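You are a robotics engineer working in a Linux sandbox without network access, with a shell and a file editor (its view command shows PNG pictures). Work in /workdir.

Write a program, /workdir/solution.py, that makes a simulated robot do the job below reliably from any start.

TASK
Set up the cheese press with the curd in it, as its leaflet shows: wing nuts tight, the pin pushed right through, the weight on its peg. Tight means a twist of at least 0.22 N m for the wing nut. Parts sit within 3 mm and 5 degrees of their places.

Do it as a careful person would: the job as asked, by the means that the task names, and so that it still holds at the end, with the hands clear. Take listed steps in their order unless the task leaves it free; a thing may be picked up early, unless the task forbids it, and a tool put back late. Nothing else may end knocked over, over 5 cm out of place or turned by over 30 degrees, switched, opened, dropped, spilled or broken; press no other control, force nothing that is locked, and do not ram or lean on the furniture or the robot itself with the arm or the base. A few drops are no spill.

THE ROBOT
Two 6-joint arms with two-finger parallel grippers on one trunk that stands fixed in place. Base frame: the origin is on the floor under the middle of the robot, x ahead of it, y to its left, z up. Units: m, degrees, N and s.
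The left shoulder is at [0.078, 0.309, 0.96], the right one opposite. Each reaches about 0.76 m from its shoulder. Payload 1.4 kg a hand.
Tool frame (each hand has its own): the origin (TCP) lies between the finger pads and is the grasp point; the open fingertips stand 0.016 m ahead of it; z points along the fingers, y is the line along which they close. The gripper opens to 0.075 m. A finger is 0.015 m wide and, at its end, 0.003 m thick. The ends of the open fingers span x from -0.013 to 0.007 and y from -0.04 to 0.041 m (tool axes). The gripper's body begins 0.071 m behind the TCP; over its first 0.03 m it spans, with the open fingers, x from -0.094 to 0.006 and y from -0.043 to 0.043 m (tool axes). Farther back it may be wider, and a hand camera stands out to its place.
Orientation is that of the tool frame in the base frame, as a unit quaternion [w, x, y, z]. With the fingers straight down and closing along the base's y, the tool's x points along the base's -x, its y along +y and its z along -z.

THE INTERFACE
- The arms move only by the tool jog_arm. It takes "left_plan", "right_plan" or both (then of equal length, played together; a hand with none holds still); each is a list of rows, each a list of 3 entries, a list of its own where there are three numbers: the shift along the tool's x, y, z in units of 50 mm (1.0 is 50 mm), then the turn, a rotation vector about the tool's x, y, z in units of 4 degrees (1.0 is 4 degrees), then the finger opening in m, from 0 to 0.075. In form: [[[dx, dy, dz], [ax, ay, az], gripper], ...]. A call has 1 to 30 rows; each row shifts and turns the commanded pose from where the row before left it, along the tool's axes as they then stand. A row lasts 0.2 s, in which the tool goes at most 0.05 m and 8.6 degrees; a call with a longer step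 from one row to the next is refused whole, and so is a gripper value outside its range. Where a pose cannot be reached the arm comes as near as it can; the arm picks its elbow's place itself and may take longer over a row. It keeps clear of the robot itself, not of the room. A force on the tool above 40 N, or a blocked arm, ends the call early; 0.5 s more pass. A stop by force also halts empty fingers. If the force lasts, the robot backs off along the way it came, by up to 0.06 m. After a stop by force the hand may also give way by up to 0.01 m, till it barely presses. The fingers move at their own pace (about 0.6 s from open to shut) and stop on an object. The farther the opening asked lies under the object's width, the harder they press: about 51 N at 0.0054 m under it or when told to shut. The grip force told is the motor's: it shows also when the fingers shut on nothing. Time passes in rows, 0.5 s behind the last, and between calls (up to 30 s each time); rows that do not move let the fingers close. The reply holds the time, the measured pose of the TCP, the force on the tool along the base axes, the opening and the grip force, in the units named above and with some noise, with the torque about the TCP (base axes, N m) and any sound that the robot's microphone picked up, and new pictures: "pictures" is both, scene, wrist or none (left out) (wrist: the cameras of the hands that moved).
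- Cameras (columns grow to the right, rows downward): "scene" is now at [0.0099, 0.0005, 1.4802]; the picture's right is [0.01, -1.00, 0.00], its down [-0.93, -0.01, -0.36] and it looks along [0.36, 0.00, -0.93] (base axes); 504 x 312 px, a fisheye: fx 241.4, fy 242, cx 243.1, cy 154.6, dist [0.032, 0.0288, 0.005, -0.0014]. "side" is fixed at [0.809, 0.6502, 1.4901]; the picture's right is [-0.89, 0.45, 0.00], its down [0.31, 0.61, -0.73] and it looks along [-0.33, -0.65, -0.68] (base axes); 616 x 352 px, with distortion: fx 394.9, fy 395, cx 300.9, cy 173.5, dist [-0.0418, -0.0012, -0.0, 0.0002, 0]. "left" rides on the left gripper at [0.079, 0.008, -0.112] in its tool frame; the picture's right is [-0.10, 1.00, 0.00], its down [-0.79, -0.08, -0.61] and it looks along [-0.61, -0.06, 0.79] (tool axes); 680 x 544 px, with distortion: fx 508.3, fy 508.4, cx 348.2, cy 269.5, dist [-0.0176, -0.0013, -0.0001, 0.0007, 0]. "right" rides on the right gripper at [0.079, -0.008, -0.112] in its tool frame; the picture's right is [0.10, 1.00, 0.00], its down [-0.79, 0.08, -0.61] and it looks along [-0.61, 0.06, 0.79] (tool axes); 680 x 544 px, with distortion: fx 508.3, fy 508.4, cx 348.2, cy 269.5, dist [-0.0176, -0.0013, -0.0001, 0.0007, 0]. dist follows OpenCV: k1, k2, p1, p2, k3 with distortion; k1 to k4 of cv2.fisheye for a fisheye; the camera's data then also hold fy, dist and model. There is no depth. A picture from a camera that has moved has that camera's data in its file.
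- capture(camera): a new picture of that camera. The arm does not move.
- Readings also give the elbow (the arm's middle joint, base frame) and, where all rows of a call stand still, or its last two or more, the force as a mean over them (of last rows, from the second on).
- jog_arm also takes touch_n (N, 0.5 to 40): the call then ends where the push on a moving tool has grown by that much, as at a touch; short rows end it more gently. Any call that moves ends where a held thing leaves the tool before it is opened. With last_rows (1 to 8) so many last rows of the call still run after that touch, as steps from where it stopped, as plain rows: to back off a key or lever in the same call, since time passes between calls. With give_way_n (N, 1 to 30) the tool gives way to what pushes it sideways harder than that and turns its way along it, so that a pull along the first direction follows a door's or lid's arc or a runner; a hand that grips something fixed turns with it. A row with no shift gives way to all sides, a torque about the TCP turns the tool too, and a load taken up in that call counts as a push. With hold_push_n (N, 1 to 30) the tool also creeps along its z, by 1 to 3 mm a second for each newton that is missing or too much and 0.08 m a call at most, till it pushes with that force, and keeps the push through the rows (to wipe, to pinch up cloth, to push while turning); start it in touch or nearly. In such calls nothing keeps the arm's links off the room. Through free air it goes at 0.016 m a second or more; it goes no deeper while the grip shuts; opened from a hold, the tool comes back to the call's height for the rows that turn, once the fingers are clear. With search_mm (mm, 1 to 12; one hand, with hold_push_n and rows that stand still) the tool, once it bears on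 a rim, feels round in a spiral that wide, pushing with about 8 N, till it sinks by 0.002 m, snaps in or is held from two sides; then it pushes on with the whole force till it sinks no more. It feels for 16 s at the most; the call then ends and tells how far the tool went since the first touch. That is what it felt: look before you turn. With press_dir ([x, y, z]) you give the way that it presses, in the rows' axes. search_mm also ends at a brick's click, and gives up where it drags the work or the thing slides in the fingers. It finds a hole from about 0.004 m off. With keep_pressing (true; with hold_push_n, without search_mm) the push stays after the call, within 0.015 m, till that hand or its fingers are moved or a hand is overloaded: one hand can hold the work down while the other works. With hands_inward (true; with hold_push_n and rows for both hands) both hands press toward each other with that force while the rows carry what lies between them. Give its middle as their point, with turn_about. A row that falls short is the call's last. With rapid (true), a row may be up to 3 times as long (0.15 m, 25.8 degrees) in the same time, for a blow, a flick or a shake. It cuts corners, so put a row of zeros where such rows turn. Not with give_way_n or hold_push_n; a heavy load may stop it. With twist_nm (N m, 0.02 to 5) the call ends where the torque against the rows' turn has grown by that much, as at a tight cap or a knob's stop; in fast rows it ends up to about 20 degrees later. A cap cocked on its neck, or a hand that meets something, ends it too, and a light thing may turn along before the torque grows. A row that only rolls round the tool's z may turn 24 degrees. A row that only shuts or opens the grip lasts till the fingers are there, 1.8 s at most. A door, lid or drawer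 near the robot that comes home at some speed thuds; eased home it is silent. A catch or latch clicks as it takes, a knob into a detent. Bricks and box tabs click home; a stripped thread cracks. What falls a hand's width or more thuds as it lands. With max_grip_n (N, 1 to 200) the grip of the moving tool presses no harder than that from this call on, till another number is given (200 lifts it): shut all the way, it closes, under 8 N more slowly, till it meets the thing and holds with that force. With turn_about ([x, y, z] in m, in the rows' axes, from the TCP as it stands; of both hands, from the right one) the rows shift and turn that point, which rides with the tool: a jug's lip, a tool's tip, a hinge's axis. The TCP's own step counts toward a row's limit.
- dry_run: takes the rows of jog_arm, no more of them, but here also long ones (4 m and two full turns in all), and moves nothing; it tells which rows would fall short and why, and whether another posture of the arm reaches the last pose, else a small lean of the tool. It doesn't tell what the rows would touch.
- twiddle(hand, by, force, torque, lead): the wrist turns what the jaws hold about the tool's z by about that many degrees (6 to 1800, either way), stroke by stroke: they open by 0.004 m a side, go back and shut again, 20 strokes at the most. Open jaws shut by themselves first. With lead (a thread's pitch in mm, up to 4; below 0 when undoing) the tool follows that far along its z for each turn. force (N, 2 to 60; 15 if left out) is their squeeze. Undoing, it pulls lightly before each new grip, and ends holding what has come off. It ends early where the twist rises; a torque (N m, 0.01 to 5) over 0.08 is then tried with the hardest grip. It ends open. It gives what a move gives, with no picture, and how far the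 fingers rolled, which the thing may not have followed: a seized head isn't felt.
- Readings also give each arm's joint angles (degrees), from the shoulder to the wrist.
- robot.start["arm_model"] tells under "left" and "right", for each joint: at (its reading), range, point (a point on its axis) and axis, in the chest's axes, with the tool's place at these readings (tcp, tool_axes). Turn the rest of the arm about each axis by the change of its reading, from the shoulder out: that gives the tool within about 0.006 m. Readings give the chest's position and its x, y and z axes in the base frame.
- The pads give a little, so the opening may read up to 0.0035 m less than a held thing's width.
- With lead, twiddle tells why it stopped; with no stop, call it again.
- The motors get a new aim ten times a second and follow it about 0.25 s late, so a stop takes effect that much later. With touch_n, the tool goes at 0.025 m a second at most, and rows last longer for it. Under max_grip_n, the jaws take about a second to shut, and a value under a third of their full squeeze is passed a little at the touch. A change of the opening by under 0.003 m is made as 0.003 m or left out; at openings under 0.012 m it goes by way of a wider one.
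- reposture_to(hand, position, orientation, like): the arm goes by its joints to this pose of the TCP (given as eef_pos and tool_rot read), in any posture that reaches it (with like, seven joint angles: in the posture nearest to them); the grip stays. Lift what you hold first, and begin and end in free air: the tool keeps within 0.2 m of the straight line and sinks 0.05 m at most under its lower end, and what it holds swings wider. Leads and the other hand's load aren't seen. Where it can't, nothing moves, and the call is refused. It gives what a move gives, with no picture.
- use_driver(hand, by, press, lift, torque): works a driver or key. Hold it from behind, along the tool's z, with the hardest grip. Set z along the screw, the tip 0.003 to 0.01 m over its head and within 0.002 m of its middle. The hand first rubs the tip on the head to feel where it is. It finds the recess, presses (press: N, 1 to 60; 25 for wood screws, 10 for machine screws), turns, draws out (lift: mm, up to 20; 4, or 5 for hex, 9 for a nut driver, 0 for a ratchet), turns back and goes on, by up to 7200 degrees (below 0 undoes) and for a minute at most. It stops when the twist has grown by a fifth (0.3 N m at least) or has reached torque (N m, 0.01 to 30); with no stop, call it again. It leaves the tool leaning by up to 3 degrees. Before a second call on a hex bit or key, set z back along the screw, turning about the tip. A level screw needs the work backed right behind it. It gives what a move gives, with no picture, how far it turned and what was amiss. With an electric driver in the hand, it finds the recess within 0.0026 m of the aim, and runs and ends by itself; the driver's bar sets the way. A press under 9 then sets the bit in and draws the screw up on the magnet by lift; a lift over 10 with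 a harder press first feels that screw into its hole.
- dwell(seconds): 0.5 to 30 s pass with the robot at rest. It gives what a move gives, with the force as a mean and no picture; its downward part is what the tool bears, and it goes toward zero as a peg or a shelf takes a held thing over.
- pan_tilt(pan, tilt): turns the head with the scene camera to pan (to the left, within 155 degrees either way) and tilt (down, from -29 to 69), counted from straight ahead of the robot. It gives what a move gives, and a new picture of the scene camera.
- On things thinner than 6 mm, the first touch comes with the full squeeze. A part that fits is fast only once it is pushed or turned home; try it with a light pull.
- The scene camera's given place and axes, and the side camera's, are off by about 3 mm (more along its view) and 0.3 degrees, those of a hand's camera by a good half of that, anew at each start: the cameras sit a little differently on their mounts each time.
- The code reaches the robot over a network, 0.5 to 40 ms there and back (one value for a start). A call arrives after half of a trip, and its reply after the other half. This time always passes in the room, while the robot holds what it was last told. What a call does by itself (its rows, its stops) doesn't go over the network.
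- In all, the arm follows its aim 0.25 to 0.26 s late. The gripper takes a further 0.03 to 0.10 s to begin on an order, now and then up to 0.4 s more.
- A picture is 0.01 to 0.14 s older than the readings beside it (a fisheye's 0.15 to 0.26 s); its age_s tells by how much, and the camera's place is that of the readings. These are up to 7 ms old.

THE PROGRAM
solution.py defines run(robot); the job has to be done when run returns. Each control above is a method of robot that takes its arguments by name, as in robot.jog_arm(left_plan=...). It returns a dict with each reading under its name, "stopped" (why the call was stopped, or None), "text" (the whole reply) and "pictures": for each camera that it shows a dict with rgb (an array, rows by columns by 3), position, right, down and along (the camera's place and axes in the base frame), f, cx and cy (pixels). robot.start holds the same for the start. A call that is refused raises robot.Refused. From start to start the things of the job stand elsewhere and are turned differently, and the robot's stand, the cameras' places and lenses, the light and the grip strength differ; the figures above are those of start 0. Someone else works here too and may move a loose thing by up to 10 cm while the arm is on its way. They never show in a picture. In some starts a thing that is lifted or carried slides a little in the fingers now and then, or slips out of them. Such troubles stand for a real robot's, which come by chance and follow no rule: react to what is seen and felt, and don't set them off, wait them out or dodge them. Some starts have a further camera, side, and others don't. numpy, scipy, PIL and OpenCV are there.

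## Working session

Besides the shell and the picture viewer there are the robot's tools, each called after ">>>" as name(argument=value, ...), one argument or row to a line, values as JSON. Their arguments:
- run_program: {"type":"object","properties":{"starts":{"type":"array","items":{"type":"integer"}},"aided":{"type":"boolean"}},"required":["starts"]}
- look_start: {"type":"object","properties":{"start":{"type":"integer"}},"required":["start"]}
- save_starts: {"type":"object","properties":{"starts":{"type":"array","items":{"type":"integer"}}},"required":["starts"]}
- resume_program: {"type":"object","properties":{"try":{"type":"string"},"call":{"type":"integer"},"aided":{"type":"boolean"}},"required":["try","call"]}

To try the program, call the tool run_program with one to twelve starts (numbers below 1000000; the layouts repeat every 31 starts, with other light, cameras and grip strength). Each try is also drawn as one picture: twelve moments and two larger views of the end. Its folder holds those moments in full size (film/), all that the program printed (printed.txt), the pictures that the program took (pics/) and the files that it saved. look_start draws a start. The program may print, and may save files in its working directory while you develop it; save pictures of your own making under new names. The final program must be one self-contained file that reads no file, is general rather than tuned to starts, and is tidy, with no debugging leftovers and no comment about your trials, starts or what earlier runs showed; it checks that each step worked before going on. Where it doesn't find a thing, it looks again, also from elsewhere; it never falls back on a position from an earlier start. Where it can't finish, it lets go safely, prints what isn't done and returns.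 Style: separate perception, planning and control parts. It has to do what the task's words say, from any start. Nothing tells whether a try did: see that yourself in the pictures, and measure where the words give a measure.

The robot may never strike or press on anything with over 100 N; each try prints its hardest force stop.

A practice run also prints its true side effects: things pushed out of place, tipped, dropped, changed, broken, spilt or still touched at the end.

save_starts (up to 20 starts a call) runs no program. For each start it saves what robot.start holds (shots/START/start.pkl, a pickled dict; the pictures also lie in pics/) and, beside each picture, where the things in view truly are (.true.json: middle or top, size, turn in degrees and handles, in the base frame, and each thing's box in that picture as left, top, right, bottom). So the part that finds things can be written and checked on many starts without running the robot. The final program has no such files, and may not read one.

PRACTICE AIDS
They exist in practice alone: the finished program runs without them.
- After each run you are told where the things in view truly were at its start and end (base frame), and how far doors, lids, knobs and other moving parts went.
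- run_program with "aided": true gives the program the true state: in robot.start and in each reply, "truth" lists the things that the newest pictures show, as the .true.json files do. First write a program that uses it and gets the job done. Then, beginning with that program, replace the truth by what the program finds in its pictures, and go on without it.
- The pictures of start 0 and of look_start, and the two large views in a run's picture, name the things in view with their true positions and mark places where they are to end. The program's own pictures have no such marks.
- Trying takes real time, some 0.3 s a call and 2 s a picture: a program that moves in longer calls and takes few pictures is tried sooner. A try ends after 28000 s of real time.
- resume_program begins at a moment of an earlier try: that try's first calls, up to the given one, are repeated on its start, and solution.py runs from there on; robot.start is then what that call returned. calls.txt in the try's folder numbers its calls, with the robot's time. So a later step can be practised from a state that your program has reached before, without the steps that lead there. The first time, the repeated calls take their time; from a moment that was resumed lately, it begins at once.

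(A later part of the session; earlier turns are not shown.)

```bash
cd /workdir; grep -n "!!" runs/069_start110/log.txt | head; tail -30 runs/069_start110/log.txt | cut -c1-220; cat dev/hv.py | head -50
```

```text
372   v51 bridge fit 0.82/0.66 lift 51.4/35 aside [ 1.1 -0.9  0.   1.1 -1.7  0. ] tilt 0.5 inhand [0.1 0.4 2.5][ 0.2 -0.7  0.2] base [-0.3  1.3  0.2]
379     anchor left moved [-0.4  0.6 -1.5] lag [ 0.3 -1.6  0.3] [ 0.2 -1.7  0. ]
379   v52 bridge fit 0.81/0.65 lift 51.4/35 aside [ 1.  -0.8  0.   1.  -1.4  0. ] tilt 0.3 inhand [0.1 0.4 2.5][ 0.2 -0.6  0.2] base [-0.6  1.8  0.3]
379   cross v52 bridge fit 0.81/0.65 angle 55 from [ 1.  -0.8 51. ] to [ 1.  -0.8 50.9] tool [-0.4 -0.3  0.4]
382     stroke 12 miss [ 2.3 -2.6 -3.7]
382   v53 bridge fit 0.79/0.67 lift 42.2/35 aside [ 3.2 -0.4  0.   2.9 -3.   0. ] tilt 3.3 inhand [0.1 0.4 2.6][ 0.2 -0.6  0.2] base [-0.8  1.8  0.3]
385     stroke 8 miss [-0.8  1.1 -0. ]
385   v54 bridge fit 0.80/0.67 lift 42.1/35 aside [-1.4  0.5  0.  -1.5  1.   0. ] tilt 1.8 inhand [0.1 0.4 2.6][ 0.3 -0.6  0.2] base [-0.8  1.5  0.2]
388     stroke 8 miss [ 0.1 -1.2  0.6]
388   v55 bridge fit 0.79/0.67 lift 42.7/35 aside [ 0.8 -0.9  0.   0.7 -1.1  0. ] tilt 1.8 inhand [0.1 0.4 2.6][ 0.2 -0.6  0.2] base [-0.9  1.7  0.2]
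391     stroke 8 miss [ 0.2 -0.3  0.2]
391   v56 bridge fit 0.79/0.67 lift 41.9/35 aside [ 0.4 -0.1  0.   0.3 -0.2  0. ] tilt 2.0 inhand [0.  0.4 2.6][ 0.3 -0.6  0.2] base [-0.6  1.5  0.2]
393     stroke 0 miss [ 0.8 -0.2  0.6]
396     scrub
396   v57 bridge fit 0.78/0.66 lift 32.8/35 aside [ 0.8 -0.8  0.   0.8 -0.6  0. ] tilt 0.1 inhand [-0.   0.4  2.6][ 0.3 -0.8  0.2] base [-0.4  0.4  0.2]
400   v58 bridge fit 0.80/0.66 lift 30.4/35 aside [ 0.3 -0.1  0.   0.3 -0.   0. ] tilt 0.4 inhand [0.1 0.4 2.6][ 0.2 -0.6  0.2] base [-0.9  1.5  0.2]
406   v59 bridge fit 0.80/0.68 lift 1.1/35 aside [0.2 0.7 0.  0.2 0.9 0. ] tilt 0.4 inhand [0.1 0.4 2.6][ 0.2 -0.6  0.3] base [-1.1  1.1  0.1]
411 confirm bridge True fit 0.70 local [-35.6   0.5 120.2]
422   v60 catch lever 0.81 moved [ 2.5  1.2 -1.2]
422 inspect lever True at [ 587.9 -383.7  770.7] yaw 67.9 tilt 1.0
422 plan lever right pinch 1 cost 5.8 tilt 31
428   v61 catch lever 0.80 moved [-3.4 -9.4  4.3]
431     stroke 28 miss [-0.3  0.7 -0.8]
431   v62 catch lever 0.78 moved [-0.5 -1.2  0.1]
433     stroke 28 miss [-5.8  0.7 -4.1]
433   v63 catch lever 0.76 moved [-0.1  0.6 -1. ]
436     stroke 28 miss [ 3.  -0.2  4.2]
436   v64 catch lever 0.78 moved [ 0.5 -0.8  1.6]
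438     stroke 28 miss [-0.6 -0.5 -3.7]
438   v65 catch lever 0.70 moved [ 0.1 -0.7 -0.3]
"""viewer of logged fits:  hv.py RUN n[:half_mm] ...   (n = v-number; 'w' for half -> whole picture)"""
import sys; sys.path.insert(0,'/workdir/dev')
from hlib import *
import hlib, viz
def rundir(r): return sorted(glob.glob(f'/workdir/runs/{r}*'))[-1]
def get(r,n): return undump(f'{rundir(r)}/v{int(n):03d}.pkl')
if __name__=='__main__':
    ims=[]; size=int(os.environ.get('S',400))
    for a in sys.argv[1:]:
        if '_start' in a: run=a; continue
        n,_,half=a.partition(':'); sc,views,free,seen,_r=get(run,n); t=free[-1]
        for v in views:
            c=t.middle(v.postures)
            if os.environ.get('AT'): c=carry(t.pose(v.postures),np.array(eval(os.environ['AT']))*MM)
            ims.append(viz.overlay(v,seen or sc.things,sc.things,None if half=='w' else c,float(half)*MM if half not in('','w') else t.shape.reach*1.4+0.01,size,label=f'{n} {v.camera.parent}',dots=not os.environ.get('RAW'),hand=bool(os.environ.get('HAND'))))
    viz.sheet(ims,min(len(ims),int(os.environ.get('N',4))))
```

```bash
cd /workdir; export OMP_NUM_THREADS=1 OPENBLAS_NUM_THREADS=1; grep -n "LEVER_HOLE\|^PIVOT" src/10_parts.py | head -3; S=450 N=4 AT="[-100,0,5]" python dev/hv.py 069_start112 104:35 129:35; sed -n 1,119p src/10_parts.py | grep -n -i -A6 "bridge\b\|lever" | head -60
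```

```text
12:PIVOT = (-35, 50.4)
13:LEVER_HOLE = (-103, 11)
46:                   [Tube(6.4, -7, 7, at=(LEVER_HOLE[0], 0, LEVER_HOLE[1]), axis=Y)],
13:LEVER_HOLE = (-103, 11)
14:LEVER_PEG = 97
15-BRIDGE_TOP = DECK + 92 + 16
16-THREAD = 7
17-PITCH = 1.25
18-
19-
20-def wing(side):
--
38:    "bridge": Shape([box(both(104), both(19), (0, 16), "pale")]
39-                    + [box((PIVOT[0] - 11, PIVOT[0] + 11), (7.6 * s, 15.5 * s), (16, 61), "pale") for s in (1, -1)],
40-                    [Tube(d, 0, 16, at=(x, 0, 0)) for x, d in ((-ROD_SPAN, 9), (0, 14.8), (ROD_SPAN, 9))]
41-                    + [Tube(6.4, *ends, at=(PIVOT[0], 0, PIVOT[1]), axis=Y) for ends in ((-15.5, -7.6), (7.6, 15.5))]),
42-    "nut": Shape([Tube(16.9, 0, 11, "brass", bore=8.4), wing(1), wing(-1)], step=2),
43-    "plunger": Shape([Tube(13.8, 0, 45, "grey"), Tube(22, 45, 54.8, "grey"), Tube(16, 54.8, 58, "grey")], step=2.5,
44-                     shiny=True),
45:    "lever": Shape([box(both(115), both(7), (0, 22), "red"), Tube(8, 22, 38, at=(LEVER_PEG, 0, 0))],
46:                   [Tube(6.4, -7, 7, at=(LEVER_HOLE[0], 0, LEVER_HOLE[1]), axis=Y)],
47:                   marks=[((LEVER_PEG, 0, 37), "grey")]),
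48-    "pin": Shape([Hull([(9.3 * np.cos(a), 9.3 * np.sin(a), z) for a in np.arange(6) * 60 * DEG for z in (0, 18)],
49-                       "brass", 0.6), Tube(6, -37, 0, "brass", soft=1)], step=2.5),
50-    "weight": Shape([Tube(44, 0, 28, "dark", bore=9.2, soft=0.8)], step=3),
51-}
52-
53-LEAFLET = Hull([(x, y, z) for x, z in ((-3, 0), (80, 280), (220, 0)) for y in both(230)])
--
55:COUNTS = {"base": 1, "dish": 1, "mould": 1, "curd": 1, "lever": 1, "bridge": 1, "follower": 1, "pillar": 2,
56-          "weight": 1, "pin": 1, "nut": 2, "holder": 1, "plunger": 1}
57-FLAT = ("board", "base", "holder")
58-ROUND = ("dish", "mould", "curd", "follower", "pillar", "plunger", "weight")
59-EITHER_END = ("curd", "pillar", "weight")
60:FLIPS = {"base": [Z], "bridge": [Z], "lever": [0 * X, X, Y, Z], "nut": [X, -X],
61-         **dict.fromkeys(("dish", "mould", "follower", "plunger", "pin"), [X])}
62-
63-# The ways in which a part can lie, the usual one first: its own direction that then points down.
64-RESTS = {"dish": [-Z, Z], "mould": [-Z, X, Z], "curd": [-Z, X], "follower": [-Z, Z, X + Z], "pillar": [-Z, X],
65:         "bridge": [-Z, Y, -Y], "nut": [-Z, Y, Y - Z, Z], "plunger": [-Z, X - 0.08 * Z, Z],
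66:         "lever": [-Z, Y, -Y, Y - Z, -Y - Z],
67-         "pin": [Y, Z], "weight": [-Z, X], "board": [-Z], "base": [-Z], "holder": [-Z]}
68-
69-
70-def squashed_curd(width):
71-    """The curd's shape between fingers that close along its y."""
72-    rim = Tube(54, 0, 40).spokes(27, 6) * [27.5, np.clip(width / 2 / MM, 20, 27), 0]
```

View /workdir/tmp/a.png

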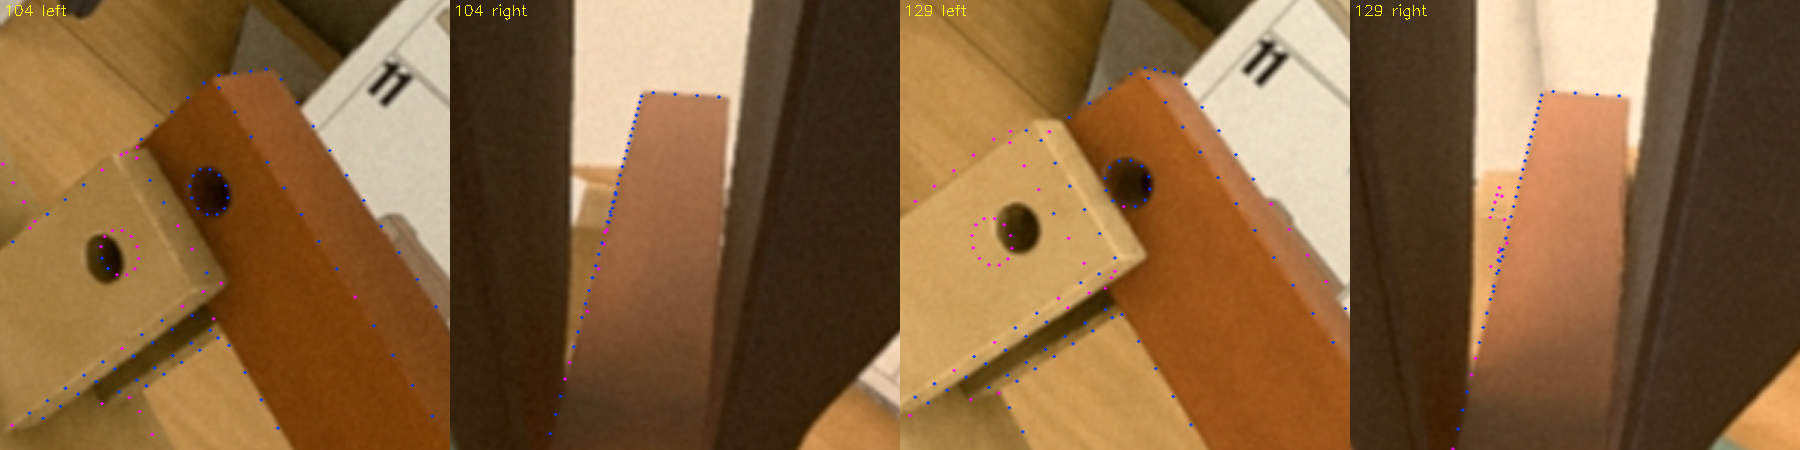

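```bash
cd /workdir; export OMP_NUM_THREADS=1 OPENBLAS_NUM_THREADS=1; ./build.sh dev/harness.py dev/x_run.py; cat dev/dry.py; cat tmp/two.sh; cat tmp/ds.py
```

```text
"""dry run without perception: dry.py [-v] START|ckpath ...  (runs /workdir/solution.py's run on the kinematic fake)"""
import sys, os, runpy, pickle, traceback; sys.path[:0] = ['/workdir/dev', '/workdir/tmp']
import numpy as np, fake
def dry(arg, verbose):
    G = {'__name__': 'sol'}; exec(compile(open(os.environ.get('SOL', '/workdir/solution.py')).read(), 'solution.py', 'exec'), G); S = G['_S']
    s = int(arg.split('_start')[1].split('/')[0]) if '/' in arg else int(arg)
    robot = fake.Fake(s % 31); DEG = G['DEG']
    class V:
        def __init__(v, cam, post): v.camera, v.postures = cam, post
        def pose(v): return v.camera.pose(v.postures)
    G['Rig'].look = lambda r, h: V(r.arms[h].limb.camera, r.postures())
    G['Scene'].follow = lambda *a, **k: None; G['matches_of'] = lambda *a: []; G['Scene'].review = lambda *a: None; G['Scene'].catch = G['Scene'].fit = lambda *a: 1; G['Scene'].locate = lambda *a: True; S['last'] = ''
    G['Rig'].scrub = lambda *a: None; G['BURDEN'].update(dict.fromkeys(G['BURDEN'], 0)); ex = G['Arm'].exerting; G['Arm'].exerting = lambda a, q, f, *r: np.linalg.solve(a.chain.screws(q), np.r_[f * 0.001, 0, 0, 0]) * (np.linalg.norm(f) < 4)
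    G['checkpoint'] = lambda label, **k: G['say']('== CK', label) if verbose else None
    if not verbose:
        G['say'] = lambda *a: print(*[str(x)[:170] for x in a]) if any(w in str(a) for w in os.environ.get('SHOW', '!!,NO VIEW,stage,level').split(',')) else None
    lifts = [24, 12, 0]; disc = G['Scene'].discover; G['Scene'].tint = lambda *a: 1
    G['Scene'].discover = lambda sc, t, g, v: disc(sc, t, g[[int(lifts.pop(0) / 1.5) * 4]], v) if t.kind == 'pin' and lifts else t.kind in ('nut', 'pin', 'weight') and disc(sc, t, G['shift']([0, 0.004 * (t.kind == 'weight' and swings.pop()), 0]) @ g, v); swings = [0] * 9 + [1]
    reach = G['Hands'].reach_for
    def reach_for(h, arm, t, take): robot.width = take.pinch.width - 0.001; return reach(h, arm, t, take)
    G['Hands'].reach_for = reach_for
    def begin(_):
        S['robot'] = robot
        if '/' in arg:
            job, label, extra = G['undump'](arg); fresh = G['seats']()
            for a, b in zip(fresh, job.seats): a.thing, a.tried = b.thing, getattr(b, 'tried', False)
            job.seats = fresh; job.scene.__dict__.setdefault("failed_takes", [])
            for h, a in job.rig.arms.items():
                if not hasattr(a, 'friction'): a.friction, a.play = G['Friction'](), np.zeros(6)
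                robot.T[h], robot.q[h] = a.command_pose.copy(), a.posture.read.copy()
            robot.r.update(job.rig.reading)
        else:
            import sv
            _, sc, _ = sv.found(s); job, label, extra = G['Job'](robot), 'survey', {}; job.done = 1
            job.scene.table.__dict__.update(near=sc.table.near, left=sc.table.left, right=sc.table.right, leaflets=sc.table.leaflets)
            S['job'] = job; job.scene.unseen_height = 0.16; job.hands.park(); job.scene.unseen_height = 0
            job.scene.things = [G['Thing'](t.kind, t.pose(), G['FREE']) for t in sc.things]
        S['job'] = job
        return job, label, extra
    rec = G['Job'].recover
    def recover(job):
        os.makedirs(f'/workdir/tmp/j/base_start{s}', exist_ok=True)
        if job.mishaps == 1: G['dump']((job, 'fail', {}), f'/workdir/tmp/j/base_start{s}/fail.pkl')
        rec(job)
    G['Job'].recover = recover
    G['begin'] = begin; t0 = os.times()[0]
    try: G['run'](robot)
    except Exception: print(traceback.format_exc()[-600:]); sys.exit()
    print(f'--- {s}: t {robot.r["t"]:.0f} cpu {os.times()[0]-t0:.0f} done {sum(bool(x.thing) for x in S["job"].seats)}', flush=True)
if __name__ == '__main__':
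    os.chdir('/workdir/tmp')
    for a in sys.argv[1:]:
        if a != '-v': dry(a, '-v' in sys.argv)
#!/bin/bash
# two.sh SCRIPT [PATTERN]: run over all cached layouts on 2 CPUs
export OMP_NUM_THREADS=1 OPENBLAS_NUM_THREADS=1; cd /workdir
f() { for s in "$@"; do echo "${P//@/$s}"; done; }; P=${2:-@}
L=(${LAY:-$(ls tmp/j | grep survey | sed 's/.*start//' | sort -n)}); n=$(( (${#L[@]} + 1) / 2 ))
python $1 $(f ${L[@]:0:$n}) > tmp/o1.txt 2>&1 & python $1 $(f ${L[@]:$n}) > tmp/o2.txt 2>&1; wait; cat tmp/o1.txt tmp/o2.txt
import re,sys
out=[];nd=0
for l in open(sys.argv[1]):
    if m:=re.match(r'plan (\w+) (\w)\w+ pinch (\d+) cost (\S+) tilt (\d+)(.*)',l):
        if float(m[4])>9 or m[6] or m[1]=='curd' and m[3]!='0': out.append(f'{m[1][:3]}{m[2].upper()}{m[3]}:{float(m[4]):.0f}{">" if m[6] else ""}')
    elif l.startswith('drag'): nd+=1
    elif l.startswith('---'): print(l.split()[1],l.split()[-1],f'd{nd}',*out); out=[];nd=0
    else: out.append(l.strip()[:90])
```

```bash
cd /workdir; sed -n 330,640p src/52_moves.py
```

```text
            gaps = np.min([shape.distance(carry(inverse(pose), points)) for shape, pose in facing], axis=0)
            found.append(points[np.argsort(gaps + 0.3 * norm(points[:, None] - foci).min(axis=1))[:80:2]])
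        if self.seat.kind == "pillar":
            found.append(carry(self.pose(0.003), grid(*[np.linspace(-0.03, 0.03, 6)] * 2, [0])))
        return np.vstack(found)


class Take:
    """A hand's pinch on a part: the tool's pose in the part's axes, and the part's turn that the pinch counts from."""

    def __init__(self, cost, hand=None, pinch=None, tool=np.eye(4), turned=np.eye(4)):
        self.cost, self.hand, self.pinch, self.take, self.turned = cost, hand, pinch, turned @ tool, turned

    def attach(self, thing, tool, gap):
        """The fingers have shut on the part: they centre it, turn it to their pads, and squash the curd."""
        pose, pinch = inverse(tool) @ thing.pose() @ self.turned, self.pinch
        closing = spin(pose, pinch.closing)
        roll = align(closing, Y * np.sign(closing[1])) * (0.7 if pinch.skew else 1)
        pose = turn(roll, carry(pose, pinch.point)) @ pose
        pose = shift(-Y * carry(pose, pinch.point)[1]) @ pose
        droop = max(5 if pinch.width < 0.005 else 1.5, 1.5 + pinch.skew / 3)
        thing.assume(pose, spread_of([2.5, 1, 2.5], [droop, 5, 2]), self.hand, inverse(pose)[:3, 3])
        thing.shape = squashed_curd(gap) if thing.kind == "curd" else thing.shape


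class Mover:
    """Chooses the hand and the pinch that bring a part to a goal, by way of the table if need be."""

    def __init__(self, scene, postures, thing):
        self.scene, self.postures, self.thing, self.kind = scene, postures, thing, thing.kind
        self.turns, self.placings = symmetries(thing.kind), {}

    def placing(self, hand, pinch, goal, rows):
        """For these holds of a pinch, the cost of the best way to the goal."""
        costs = self.placings.setdefault((hand, pinch, goal), np.full(len(pinch.holds), np.nan))
        new = rows[np.isnan(costs[rows])]
        if len(new):
            space = Space(self.scene, hand, self.postures, [self.thing], self.scene.press())
            costs[new] = goal.table(space, pinch.holds[new], pinch.width).min(axis=1)
        return pinch.cost + costs[rows]

    def takes(self, poses, goal):
        """For each pose of the part, the best take that brings it to the goal."""
        best, turned = [Take(np.inf)] * len(poses), (poses[:, None] @ self.turns).reshape(-1, 4, 4)
        for pinch, hand in itertools.product(PINCHES[self.kind], HANDS):
            if pinch.cost >= max(take.cost for take in best) or goal.exact and not pinch.exact:
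                continue
            rows = pinch.clear_of(SHAPES[self.kind])
            if goal.exact:
                rows = rows[self.placing(hand, pinch, goal, rows) < np.inf]
            space = Space(self.scene, hand, self.postures, [self.thing], self.scene.things)
            costs = pick_costs(space, turned, pinch.takes[rows], pinch.opening)
            rows, costs = (table[costs.min(axis=1) < np.inf] for table in (rows, costs))
            costs = (costs + self.placing(hand, pinch, goal, rows)[:, None]).reshape(-1, len(poses), len(self.turns))
            for i in np.flatnonzero(costs.min(axis=(0, 2), initial=np.inf) < [take.cost for take in best]):
                row, column = divmod(np.argmin(costs[:, i]), len(self.turns))
                best[i] = Take(costs[:, i].min(), hand, pinch, pinch.takes[rows[row]], self.turns[column])
        return best

    def lies_free(self, space, pose, ground, ease):
        """Whether the part has a free and level place; with an ease under 1 it may be tight, or jut over an edge."""
        scene, points = self.scene, carry(pose, SHAPES[self.kind].sparse)
        rim, foot = ((outline[:, None, :2] + grid(*[both(0.012)] * 2)).reshape(-1, 2)
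                     for outline in (points, ease * points + (1 - ease) * points.mean(axis=0)))
        return (min(foot[:, 0].min() - scene.table.near, scene.table.left - foot[:, 1].max()) > 0.03
                and scene.ground(foot).min() == scene.ground(rim).max() == ground
                and space.distance(np.maximum(points, [-1, -1, TABLE_TOP + 0.03])).min() > 0.029 * ease)

    def places(self, count):
        """Places that a hand near the part reaches; the other hand reaches many of them too."""
        scene, feet = self.scene, np.array([self.scene.limbs[hand].chain.foot for hand in HANDS])
        cells = scene.cells(0.006)
        radii, heights = norm(cells - feet[:, None, :2]), scene.ground(cells)
        near = (np.equal(HANDS, self.thing.parent) if self.thing.parent in HANDS
                else norm((feet - self.thing.middle())[:, :2]) < 0.76)
        odds = ((radii.min(axis=0) > 0.27) & (radii.min(axis=0) < 0.58) & np.any(radii[near] < 0.66, axis=0)
                & (heights < TABLE_TOP + 0.02)) * np.where(radii.max(axis=0) < 0.64, 5, 1)
        return scene.rng.choice(np.c_[cells, heights], count, p=odds / odds.sum())

    def stages(self, count, downs=None):
        """Poses in which the part may be put down, and what it costs that some of them are tight."""
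        rests = [resting(self.kind, down) for down in downs or STAGE_RESTS.get(self.kind, RESTS[self.kind][:1])]
        space = Space(self.scene, "left", self.postures, [self.thing, *self.scene.all("board")])
        rng, poses, eases = self.scene.rng, [], []
        for place in self.places(4000):
            pose = shift(place) @ turn(Z * rng.uniform(0, 2 * np.pi)) @ rests[rng.integers(len(rests))]
            free = functools.partial(self.lies_free, space, pose, place[2])
            ease = max(itertools.takewhile(free, (0.45, 0.7, 1)), default=0)
            if ease == 1 or ease and eases.count(ease) < count / 2:
                poses.append(pose)
                eases.append(ease)
            if eases.count(1) == count:
                break
        if not poses:
            raise Trouble(f"there is no room to put the {self.kind} down")
        return np.array(poses), 16 * (1 - np.array(eases, float))

    def staging(self, onward=None):
        """The goal of putting the part down: anywhere, or where it can be taken on to a further goal.

        A nut may also be let go on the rim of its hub, from where it drops upright.
        """
        if onward and not onward.exact:
            poses, costs = self.stages(60, EARLY_STAGE_RESTS.get(self.kind))
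        else:
            poses, costs = self.stages(400 if onward and self.kind not in ROUND else 60)
        costs += [take.cost + 3 for take in self.takes(poses, onward)] if onward else 0
        best, turns = np.argsort(costs)[:45 if self.kind in ROUND else 150], self.turns[::2 if self.kind in ROUND else 1]
        poses, costs = (poses[best, None] @ turns).reshape(-1, 4, 4), np.repeat(costs[best], len(turns))
        leaning = (poses[:, 2, 2] > 0.9) & (self.kind == "nut")
        return Goal(np.vstack([poses, poses[leaning] @ NUT_ON_RIM]), Z * 0.03, np.r_[costs, costs[leaning] + 3])

    def as_held(self):
        """The goal of lowering the part to the table without turning it upright."""
        poses, costs = self.stages(200, [-self.thing.pose(self.postures)[2, :3]])
        return Goal(poses, Z * 0.03, costs)

    def plan(self, goal):
        """The first take, and the goal to which it goes: the given one, or a stage on the way there."""
        plans = []
        for good_enough in (11, 40, np.inf):
            with contextlib.suppress(Trouble):
                goal = self.staging(goal) if plans else goal
                plans.append((self.takes(self.thing.pose()[None], goal)[0], goal))
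            if min(take.cost for take, _ in plans) < good_enough:
                break
        return min(plans, key=lambda plan: plan[0].cost)


class Raking:
    """Shut fingers press on a part that lies far off. They draw it lengthwise out from behind things, and then nearer."""

    AXES = tool_axes(0, np.arange(20, 70, 5)[:, None] * DEG) @ rotation(Z * np.arange(-90, 91, 30)[:, None] * DEG)
    TIP = np.array([0.002, 0, FINGERTIP])
    HOVER, PULL = 0.008, 0.08

    def __init__(self, scene, postures, thing):
        self.hand = min(HANDS, key=lambda hand: norm(scene.limbs[hand].chain.foot - thing.middle()))
        self.thing, self.foot = thing, scene.limbs[self.hand].chain.foot
        self.space, self.others = (Space(scene, self.hand, postures, without, scene.things) for without in ([], [thing]))
        spans = np.ptp(thing.shape.bounds, axis=0)
        self.points = carry(thing.pose(), thing.shape.points)
        self.length = spin(thing.pose(), np.diag(spans)[np.argmax(spans)]) * [1, 1, 0]

    def inward(self, point):
        return (self.foot - point) * [1, 1, 0]

    def better_than(self, take):
        return take.cost > np.interp(norm(self.inward(self.thing.middle())), [0.5, 0.67], [140, 25], left=np.inf)

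    def tops(self):
        """Places on the part, spread along its length."""
        for place in (self.points.mean(axis=0) + np.outer([-0.35, 0, 0.35], self.length))[:, :2]:
            away = norm(self.points[:, :2] - place)
            yield np.r_[place, self.points[away < away.min() + 0.004, 2].max()]

    def outcome(self, top, slide, pull):
        """What it costs that the part, trailing behind the fingers, runs into things or stays far off."""
        arm, shares = (top - self.thing.middle()) * [1, 1, 0], np.linspace(0.2, 1, 5)[:, None, None]
        trailing = pull + np.cross(np.cross(arm, pull), self.points - top) / (arm @ arm + self.length @ self.length / 12)
        swept = self.points + Z * 0.003 + np.vstack([shares * (slide + 0 * trailing), slide + shares * trailing])
        blocked = np.logical_or.accumulate(self.others.distance(swept).min(axis=1) < GRAZE)
        return 60 * blocked.mean() + 15 * norm(slide) + 100 * norm(self.inward(swept[-1].mean(axis=0)))

    def best(self):
        """The take that leaves the fingers just above the part, and the shifts from there."""
        options = []
        for top, share in itertools.product(self.tops(), np.linspace(-0.6, 0.6, 7)):
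            inward, slide = unit(self.inward(top)), self.length * share
            axes, pull = rotation(align(X, -inward)) @ self.AXES.reshape(-1, 3, 3), unit(self.inward(top + slide)) * self.PULL
            tools = pose_of(axes, top + Z * self.HOVER - axes @ self.TIP)
            costs = self.outcome(top, slide, pull) + np.maximum(*(
                tool_costs(self.space, np.stack([first, second, shift(-0.015 * inward) @ first], axis=1), RAKE.opening)
                for first, second in ((tools, tools @ shift(-Z * BACK)), (shift(slide) @ tools, shift(slide + pull) @ tools))))
            options.append((Take(costs.min(), self.hand, RAKE, inverse(self.thing.pose()) @ tools[np.argmin(costs)]), [slide, pull]))
        take, shifts = min(options, key=lambda option: option[0].cost)
        if take.cost == np.inf:
            raise Trouble(f"the {self.thing.kind} is out of reach")
        return take, shifts


def thread_left(nut):
    return nut.local()[2, 3] - BRIDGE_TOP * MM


def by_tips(take):
    """Whether a nut is taken by the tips of its wings."""
    return take.pinch.width > 0.03


class Turning:
    """Strokes that screw a nut down, from what each hold costs at each yaw of the nut on the base."""

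    STEP, STEPS = 10 * DEG, 36

    def __init__(self, scene, postures, seat):
        down = scene.all("base")[0].pose() @ seat.pose @ shift(-Z * THREAD * MM)
        poses, self.takes = down @ turn(-Z * self.STEP * np.arange(self.STEPS)[:, None]), []
        for hand, pinch in itertools.product(HANDS, NUT_PINCHES):
            holds = pinch.holds[(pinch.holds[:, 2, 2] < -0.45) & (pinch.holds[:, :3, 1] @ pinch.closing > 0)]
            tools = poses @ holds[:, None]
            costs = tool_costs(Space(scene, hand, postures, [seat.thing], scene.press()),
                               np.stack([tools, tools @ shift(-Z * (BACK + 0.015))], axis=2), pinch.opening)
            self.takes += [Take(row + pinch.cost, hand, pinch, hold) for row, hold in zip(costs, holds)]

    def take(self, nut):
        """The take that begins the next stroke, and the angle from there to the stroke's end.

        The tips of the wings will do while the nut runs freely, but they slip from the fingers as it gets tight.
        """
        options = []
        for take, flip in itertools.product(self.takes, symmetries("nut")):
            first, past = divmod(-np.arctan2(*(nut.local() @ flip)[1::-1, 0]), self.STEP)
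            worst = np.maximum.accumulate(np.roll(take.cost, -int(first))[:self.STEPS // 2 + 2])[2:]
            worst = worst + 300 * (by_tips(take) and thread_left(nut) < LAST_TURN)
            angles = self.STEP * (2 + np.arange(len(worst))) - past
            best = np.argmin((worst + 8) / angles)
            options.append((Take((worst[best] + 8) / angles[best], take.hand, take.pinch, take.take, flip), angles[best]))
        take, angle = min(options, key=lambda option: option[0].cost)
        if take.cost == np.inf:
            raise Trouble("no hand can turn the nut")
        return take, angle


def levelled(pose):
    """The nearest pose that stands flat on the table."""
    return pose_of(rotation(Z * np.arctan2(pose[1, 0], pose[0, 0])), [*pose[:2, 3], TABLE_TOP])


def rod_tops(base):
    return carry(base, np.array([(x, 0, ROD_TOP) for x in RODS]) * MM)


class Drag:
    """Pulls at a rod that bring the base to where the hands can work on it."""

    GYRATION = 0.13
    PIN_AND_PEG = np.array([(-71, -60, 0), (129, 0, 0)]) * MM

    def __init__(self, scene, base):
        self.scene, self.base = scene, base
        rim = base.shape.edges[:, 0]
        self.rim = thinned(rim[np.isclose(rim[:, 2], 4 * MM)], 0.015) + Z * 0.002
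        self.arms = np.array([limb.chain.foot[:2] for limb in scene.limbs.values()])

    def costs(self, poses):
        """How poorly the base stands at each pose: rods, pin or peg far from their arms, a foot at the table's edge,
        or small parts so near that the press would be in the way of taking them."""
        rods = norm(rod_tops(poses)[..., None, :2] - self.arms).min(axis=-1)
        pin, peg = np.moveaxis(carry(poses, self.PIN_AND_PEG)[..., :2], -2, 0)
        pusher = (pin[..., 1] < peg[..., 1]).astype(int)
        beyond = [*rods.T - 0.42, np.abs(norm(pin - self.arms[pusher]) - 0.425) - 0.12, norm(peg - self.arms[1 - pusher]) - 0.65]
        beyond += [0.8 * (0.07 - self.base.shape.solids[0].distance(carry(inverse(poses), thing.middle())))
                   for thing in self.scene.loose() if thing.kind in ("nut", "plunger", "pin", "weight")]
        return (np.sum(np.maximum(beyond, 0) ** 2, axis=0) / 0.03 ** 2
                + (np.maximum(0.008 - self.footing(poses), 0) / 0.002) ** 2)

    def footing(self, poses):
        """How far the nearest foot is from the table's edge."""
        return carry(poses, FEET * MM)[..., 0].min(axis=-1) - self.scene.table.near

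    def gaps(self, poses, things):
        points = carry(poses, self.rim)
        gaps = [t.shape.distance(carry(inverse(t.pose()), points + Z * up)) for t in things for up in (0, 0.014)]
        return np.min(gaps + [self.scene.room_distance(points + Z * 0.03)], axis=(0, -1))

    def pulls(self, pose, things):
        """For both rods and many directions: rod, shift and the base's pose after each step of the pull."""
        rods, angles = grid(np.array(RODS) * MM, np.arange(0, 360, 12) * DEG).T
        ways, poses = np.c_[np.cos(angles), np.sin(angles), 0 * rods], np.tile(pose, (len(rods), 1, 1))
        least, step, found = np.clip(self.gaps(pose, things) - 0.5 * MM, -0.003, 0.012), 0.01, []
        for count in range(1, 25):
            arms = np.cross(Z, poses[:, :3, 0] * rods[:, None])
            swing = np.sum(arms * ways, axis=1) * step / (self.GYRATION ** 2 + rods ** 2)
            poses = shift(ways * step - arms * swing[:, None]) @ turn(Z * swing[:, None], poses[:, :3, 3]) @ poses
            free = (self.gaps(poses, things) > (least if count > 1 else least - 0.002)) & (self.footing(poses) > min(0.014, self.footing(pose)))
            rods, ways, poses = rods[free], ways[free], poses[free]
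            found += [(rod, way * step * count, after) for rod, way, after in zip(rods, ways, poses) if count > 1]
            if not free.any():
                break
        return found

    def grasp(self, postures, rod, way, after):
        """The best take of a rod for a pull."""
        best, about, first = Take(np.inf), shift(X * rod) @ symmetries("dish"), self.base.pose()
        swings = turn(np.outer([0, 0.4, 0.8, 1.2], rotation_vector(after @ inverse(first))), carry(first, X * rod)) @ first
        for hand, pinch in itertools.product(HANDS, PINCHES["base"]):
            space = Space(self.scene, hand, postures, [], [self.base])
            costs = pinch.cost + pick_costs(space, first @ about, pinch.takes, pinch.opening)
            rows, columns = np.nonzero(costs < min(best.cost, 30))
            takes, later = about[columns] @ pinch.takes[rows], []
            for share, swung in ((0.5, swings[:3]), (1, swings[2:])):
                space = Space(self.scene, hand, postures, [self.base], [self.base])
                space.bodies += [(self.base.shape, shift(way * share) @ pose, space.nearer) for pose in swung]
                later.append(pick_costs(space, (shift(way * share) @ first)[None], takes, pinch.opening)[:, 0])
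            costs = costs[rows, columns] + np.maximum(*later)
            if costs.size and costs.min() < best.cost:
                best = Take(costs.min(), hand, pinch, takes[np.argmin(costs)])
        return best

    def plan(self, things):
        """Pulls worth making, the best first, looking one pull ahead."""
        now, pulls = self.costs(self.base.pose()), self.pulls(self.base.pose(), things)
        if now < 1 or not pulls:
            return []
        costs = self.costs(np.array([after for *_, after in pulls])) + [3 * norm(way) for _, way, _ in pulls]
        if costs.min() > 1.5:
            for i in {*np.argsort(costs)[:6], *self.scene.rng.permutation(len(pulls))[:14]}:
                ahead = [after for *_, after in self.pulls(pulls[i][2], things)] + [pulls[i][2]]
                costs[i] = min(costs[i], self.costs(np.array(ahead)).min() + 1 + 0.02 * costs[i])
        return [pulls[i] for i in np.argsort(costs)[:30] if costs[i] < now - 0.5]
```

```bash
cd /workdir; export OMP_NUM_THREADS=1 OPENBLAS_NUM_THREADS=1; time SHOW='!!,NO VIEW,plan,drag' LAY="0 8 21 28 3 14" tmp/two.sh dev/dry.py > tmp/f.txt; python tmp/ds.py tmp/f.txt | cut -c1-400; tail -5 tmp/f.txt
```

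```text
0: 11 d1 briR5:8> levR16:10> !! While fitting the lever: the lever does not go into its place <insert>. !! While fitting the lever: the lever does not go into its place <insert>. !! While fitting the lever: the lever does not go into its place <insert>.
8: 11 d2 disL3:10> briR8:9> nutR5:13> levR11:17> !! While fitting the lever: the lever does not go into its place <insert>. !! While fitting the lever: the lever does not go into its place <insert>. !! While fitting the lever: the lever does not go into its place <insert>.
21: 11 d1 levR52:30> levR18:20> !! While fitting the lever: the lever does not go into its place <insert>. !! While fitting the lever: the lever does not go into its place <insert>. !! While fitting the lever: the lever does not go into its place <insert>.
28: 11 d2 disL1:10 nutR7:12> levR48:61> levR48:58> levR18:23> !! While fitting the lever: the lever does not go into its place <insert>. !! While fitting the lever: the lever does not go into its place <insert>. !! While fitting the lever: the lever does not go into its place <insert>.
3: 11 d2 disL3:12> nutR5:10> levR16:11> !! While fitting the lever: the lever does not go into its place <insert>. !! While fitting the lever: the lever does not go into its place <insert>. !! While fitting the lever: the lever does not go into its place <insert>.
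14: 13 d1 disL2:11> briR1:8> nutR5:11> levR21:14> !! While fitting the lever: the lever does not go into its place <insert>. !! While fitting the lever: the lever does not go into its place <insert>. pinR3:17> pinR2:9 weiR0:5>
plan pin right pinch 3 cost 16.7 tilt 1 -> stage
plan pin right pinch 2 cost 9.1 tilt 15
plan weight right pinch 0 cost 5.1 tilt 0 -> stage
plan weight left pinch 0 cost 2.1 tilt 45
--- 14: t 2880 cpu 87 done 13
real	4m39.258s
user	7m30.934s
sys	0m1.215s
```

```bash
cd /workdir; export OMP_NUM_THREADS=1 OPENBLAS_NUM_THREADS=1; sed -i "s/    G\['Rig'\].scrub = lambda \*a: None;/    G['Docking'].low_side = lambda d: np.zeros(3); G['Rig'].scrub = lambda *a: None;/" dev/dry.py; time SHOW='!!,NO VIEW,plan,drag' LAY="0 8" tmp/two.sh dev/dry.py > tmp/f.txt; python tmp/ds.py tmp/f.txt | cut -c1-400; python - <<'E'
used=set([*range(10),*range(11,17),*range(18,22),*range(25,32),33,34,35,39,46,47,58,60,*range(62,93),98,102,*range(104,113),115,120,122,142])
import glob,re,collections
c=collections.Counter()
for r in ('052','055','058'):
    for f in glob.glob(f'/workdir/runs/{r}_start*'): c[int(f.split('start')[1])%31]+=1
print(sorted(c.items())); print([l for l in range(31) if l not in c])
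E
```

```text
0: 13 d1 briR5:8> levR16:10> pinR3:17>
8: 13 d2 disL3:10> briR8:9> nutR5:13> levR11:17> pinL2:11
[(1, 1), (3, 1), (4, 1), (5, 1), (6, 1), (7, 1), (8, 1), (9, 2), (11, 1), (12, 1), (13, 1), (14, 1), (15, 1), (16, 1), (17, 1), (18, 2), (19, 2), (20, 1), (21, 1), (22, 1), (26, 1), (27, 2), (28, 1), (29, 2), (30, 1)]
[0, 2, 10, 23, 24, 25]
real	1m4.656s
user	2m1.470s
sys	0m0.841s
```

```bash
cd /workdir; ./build.sh dev/harness.py dev/x_run.py; cp -r src tmp/src_070; df -h /workdir | tail -1
```

```text
/dev/vda        252G   32G   50G  39% /
```

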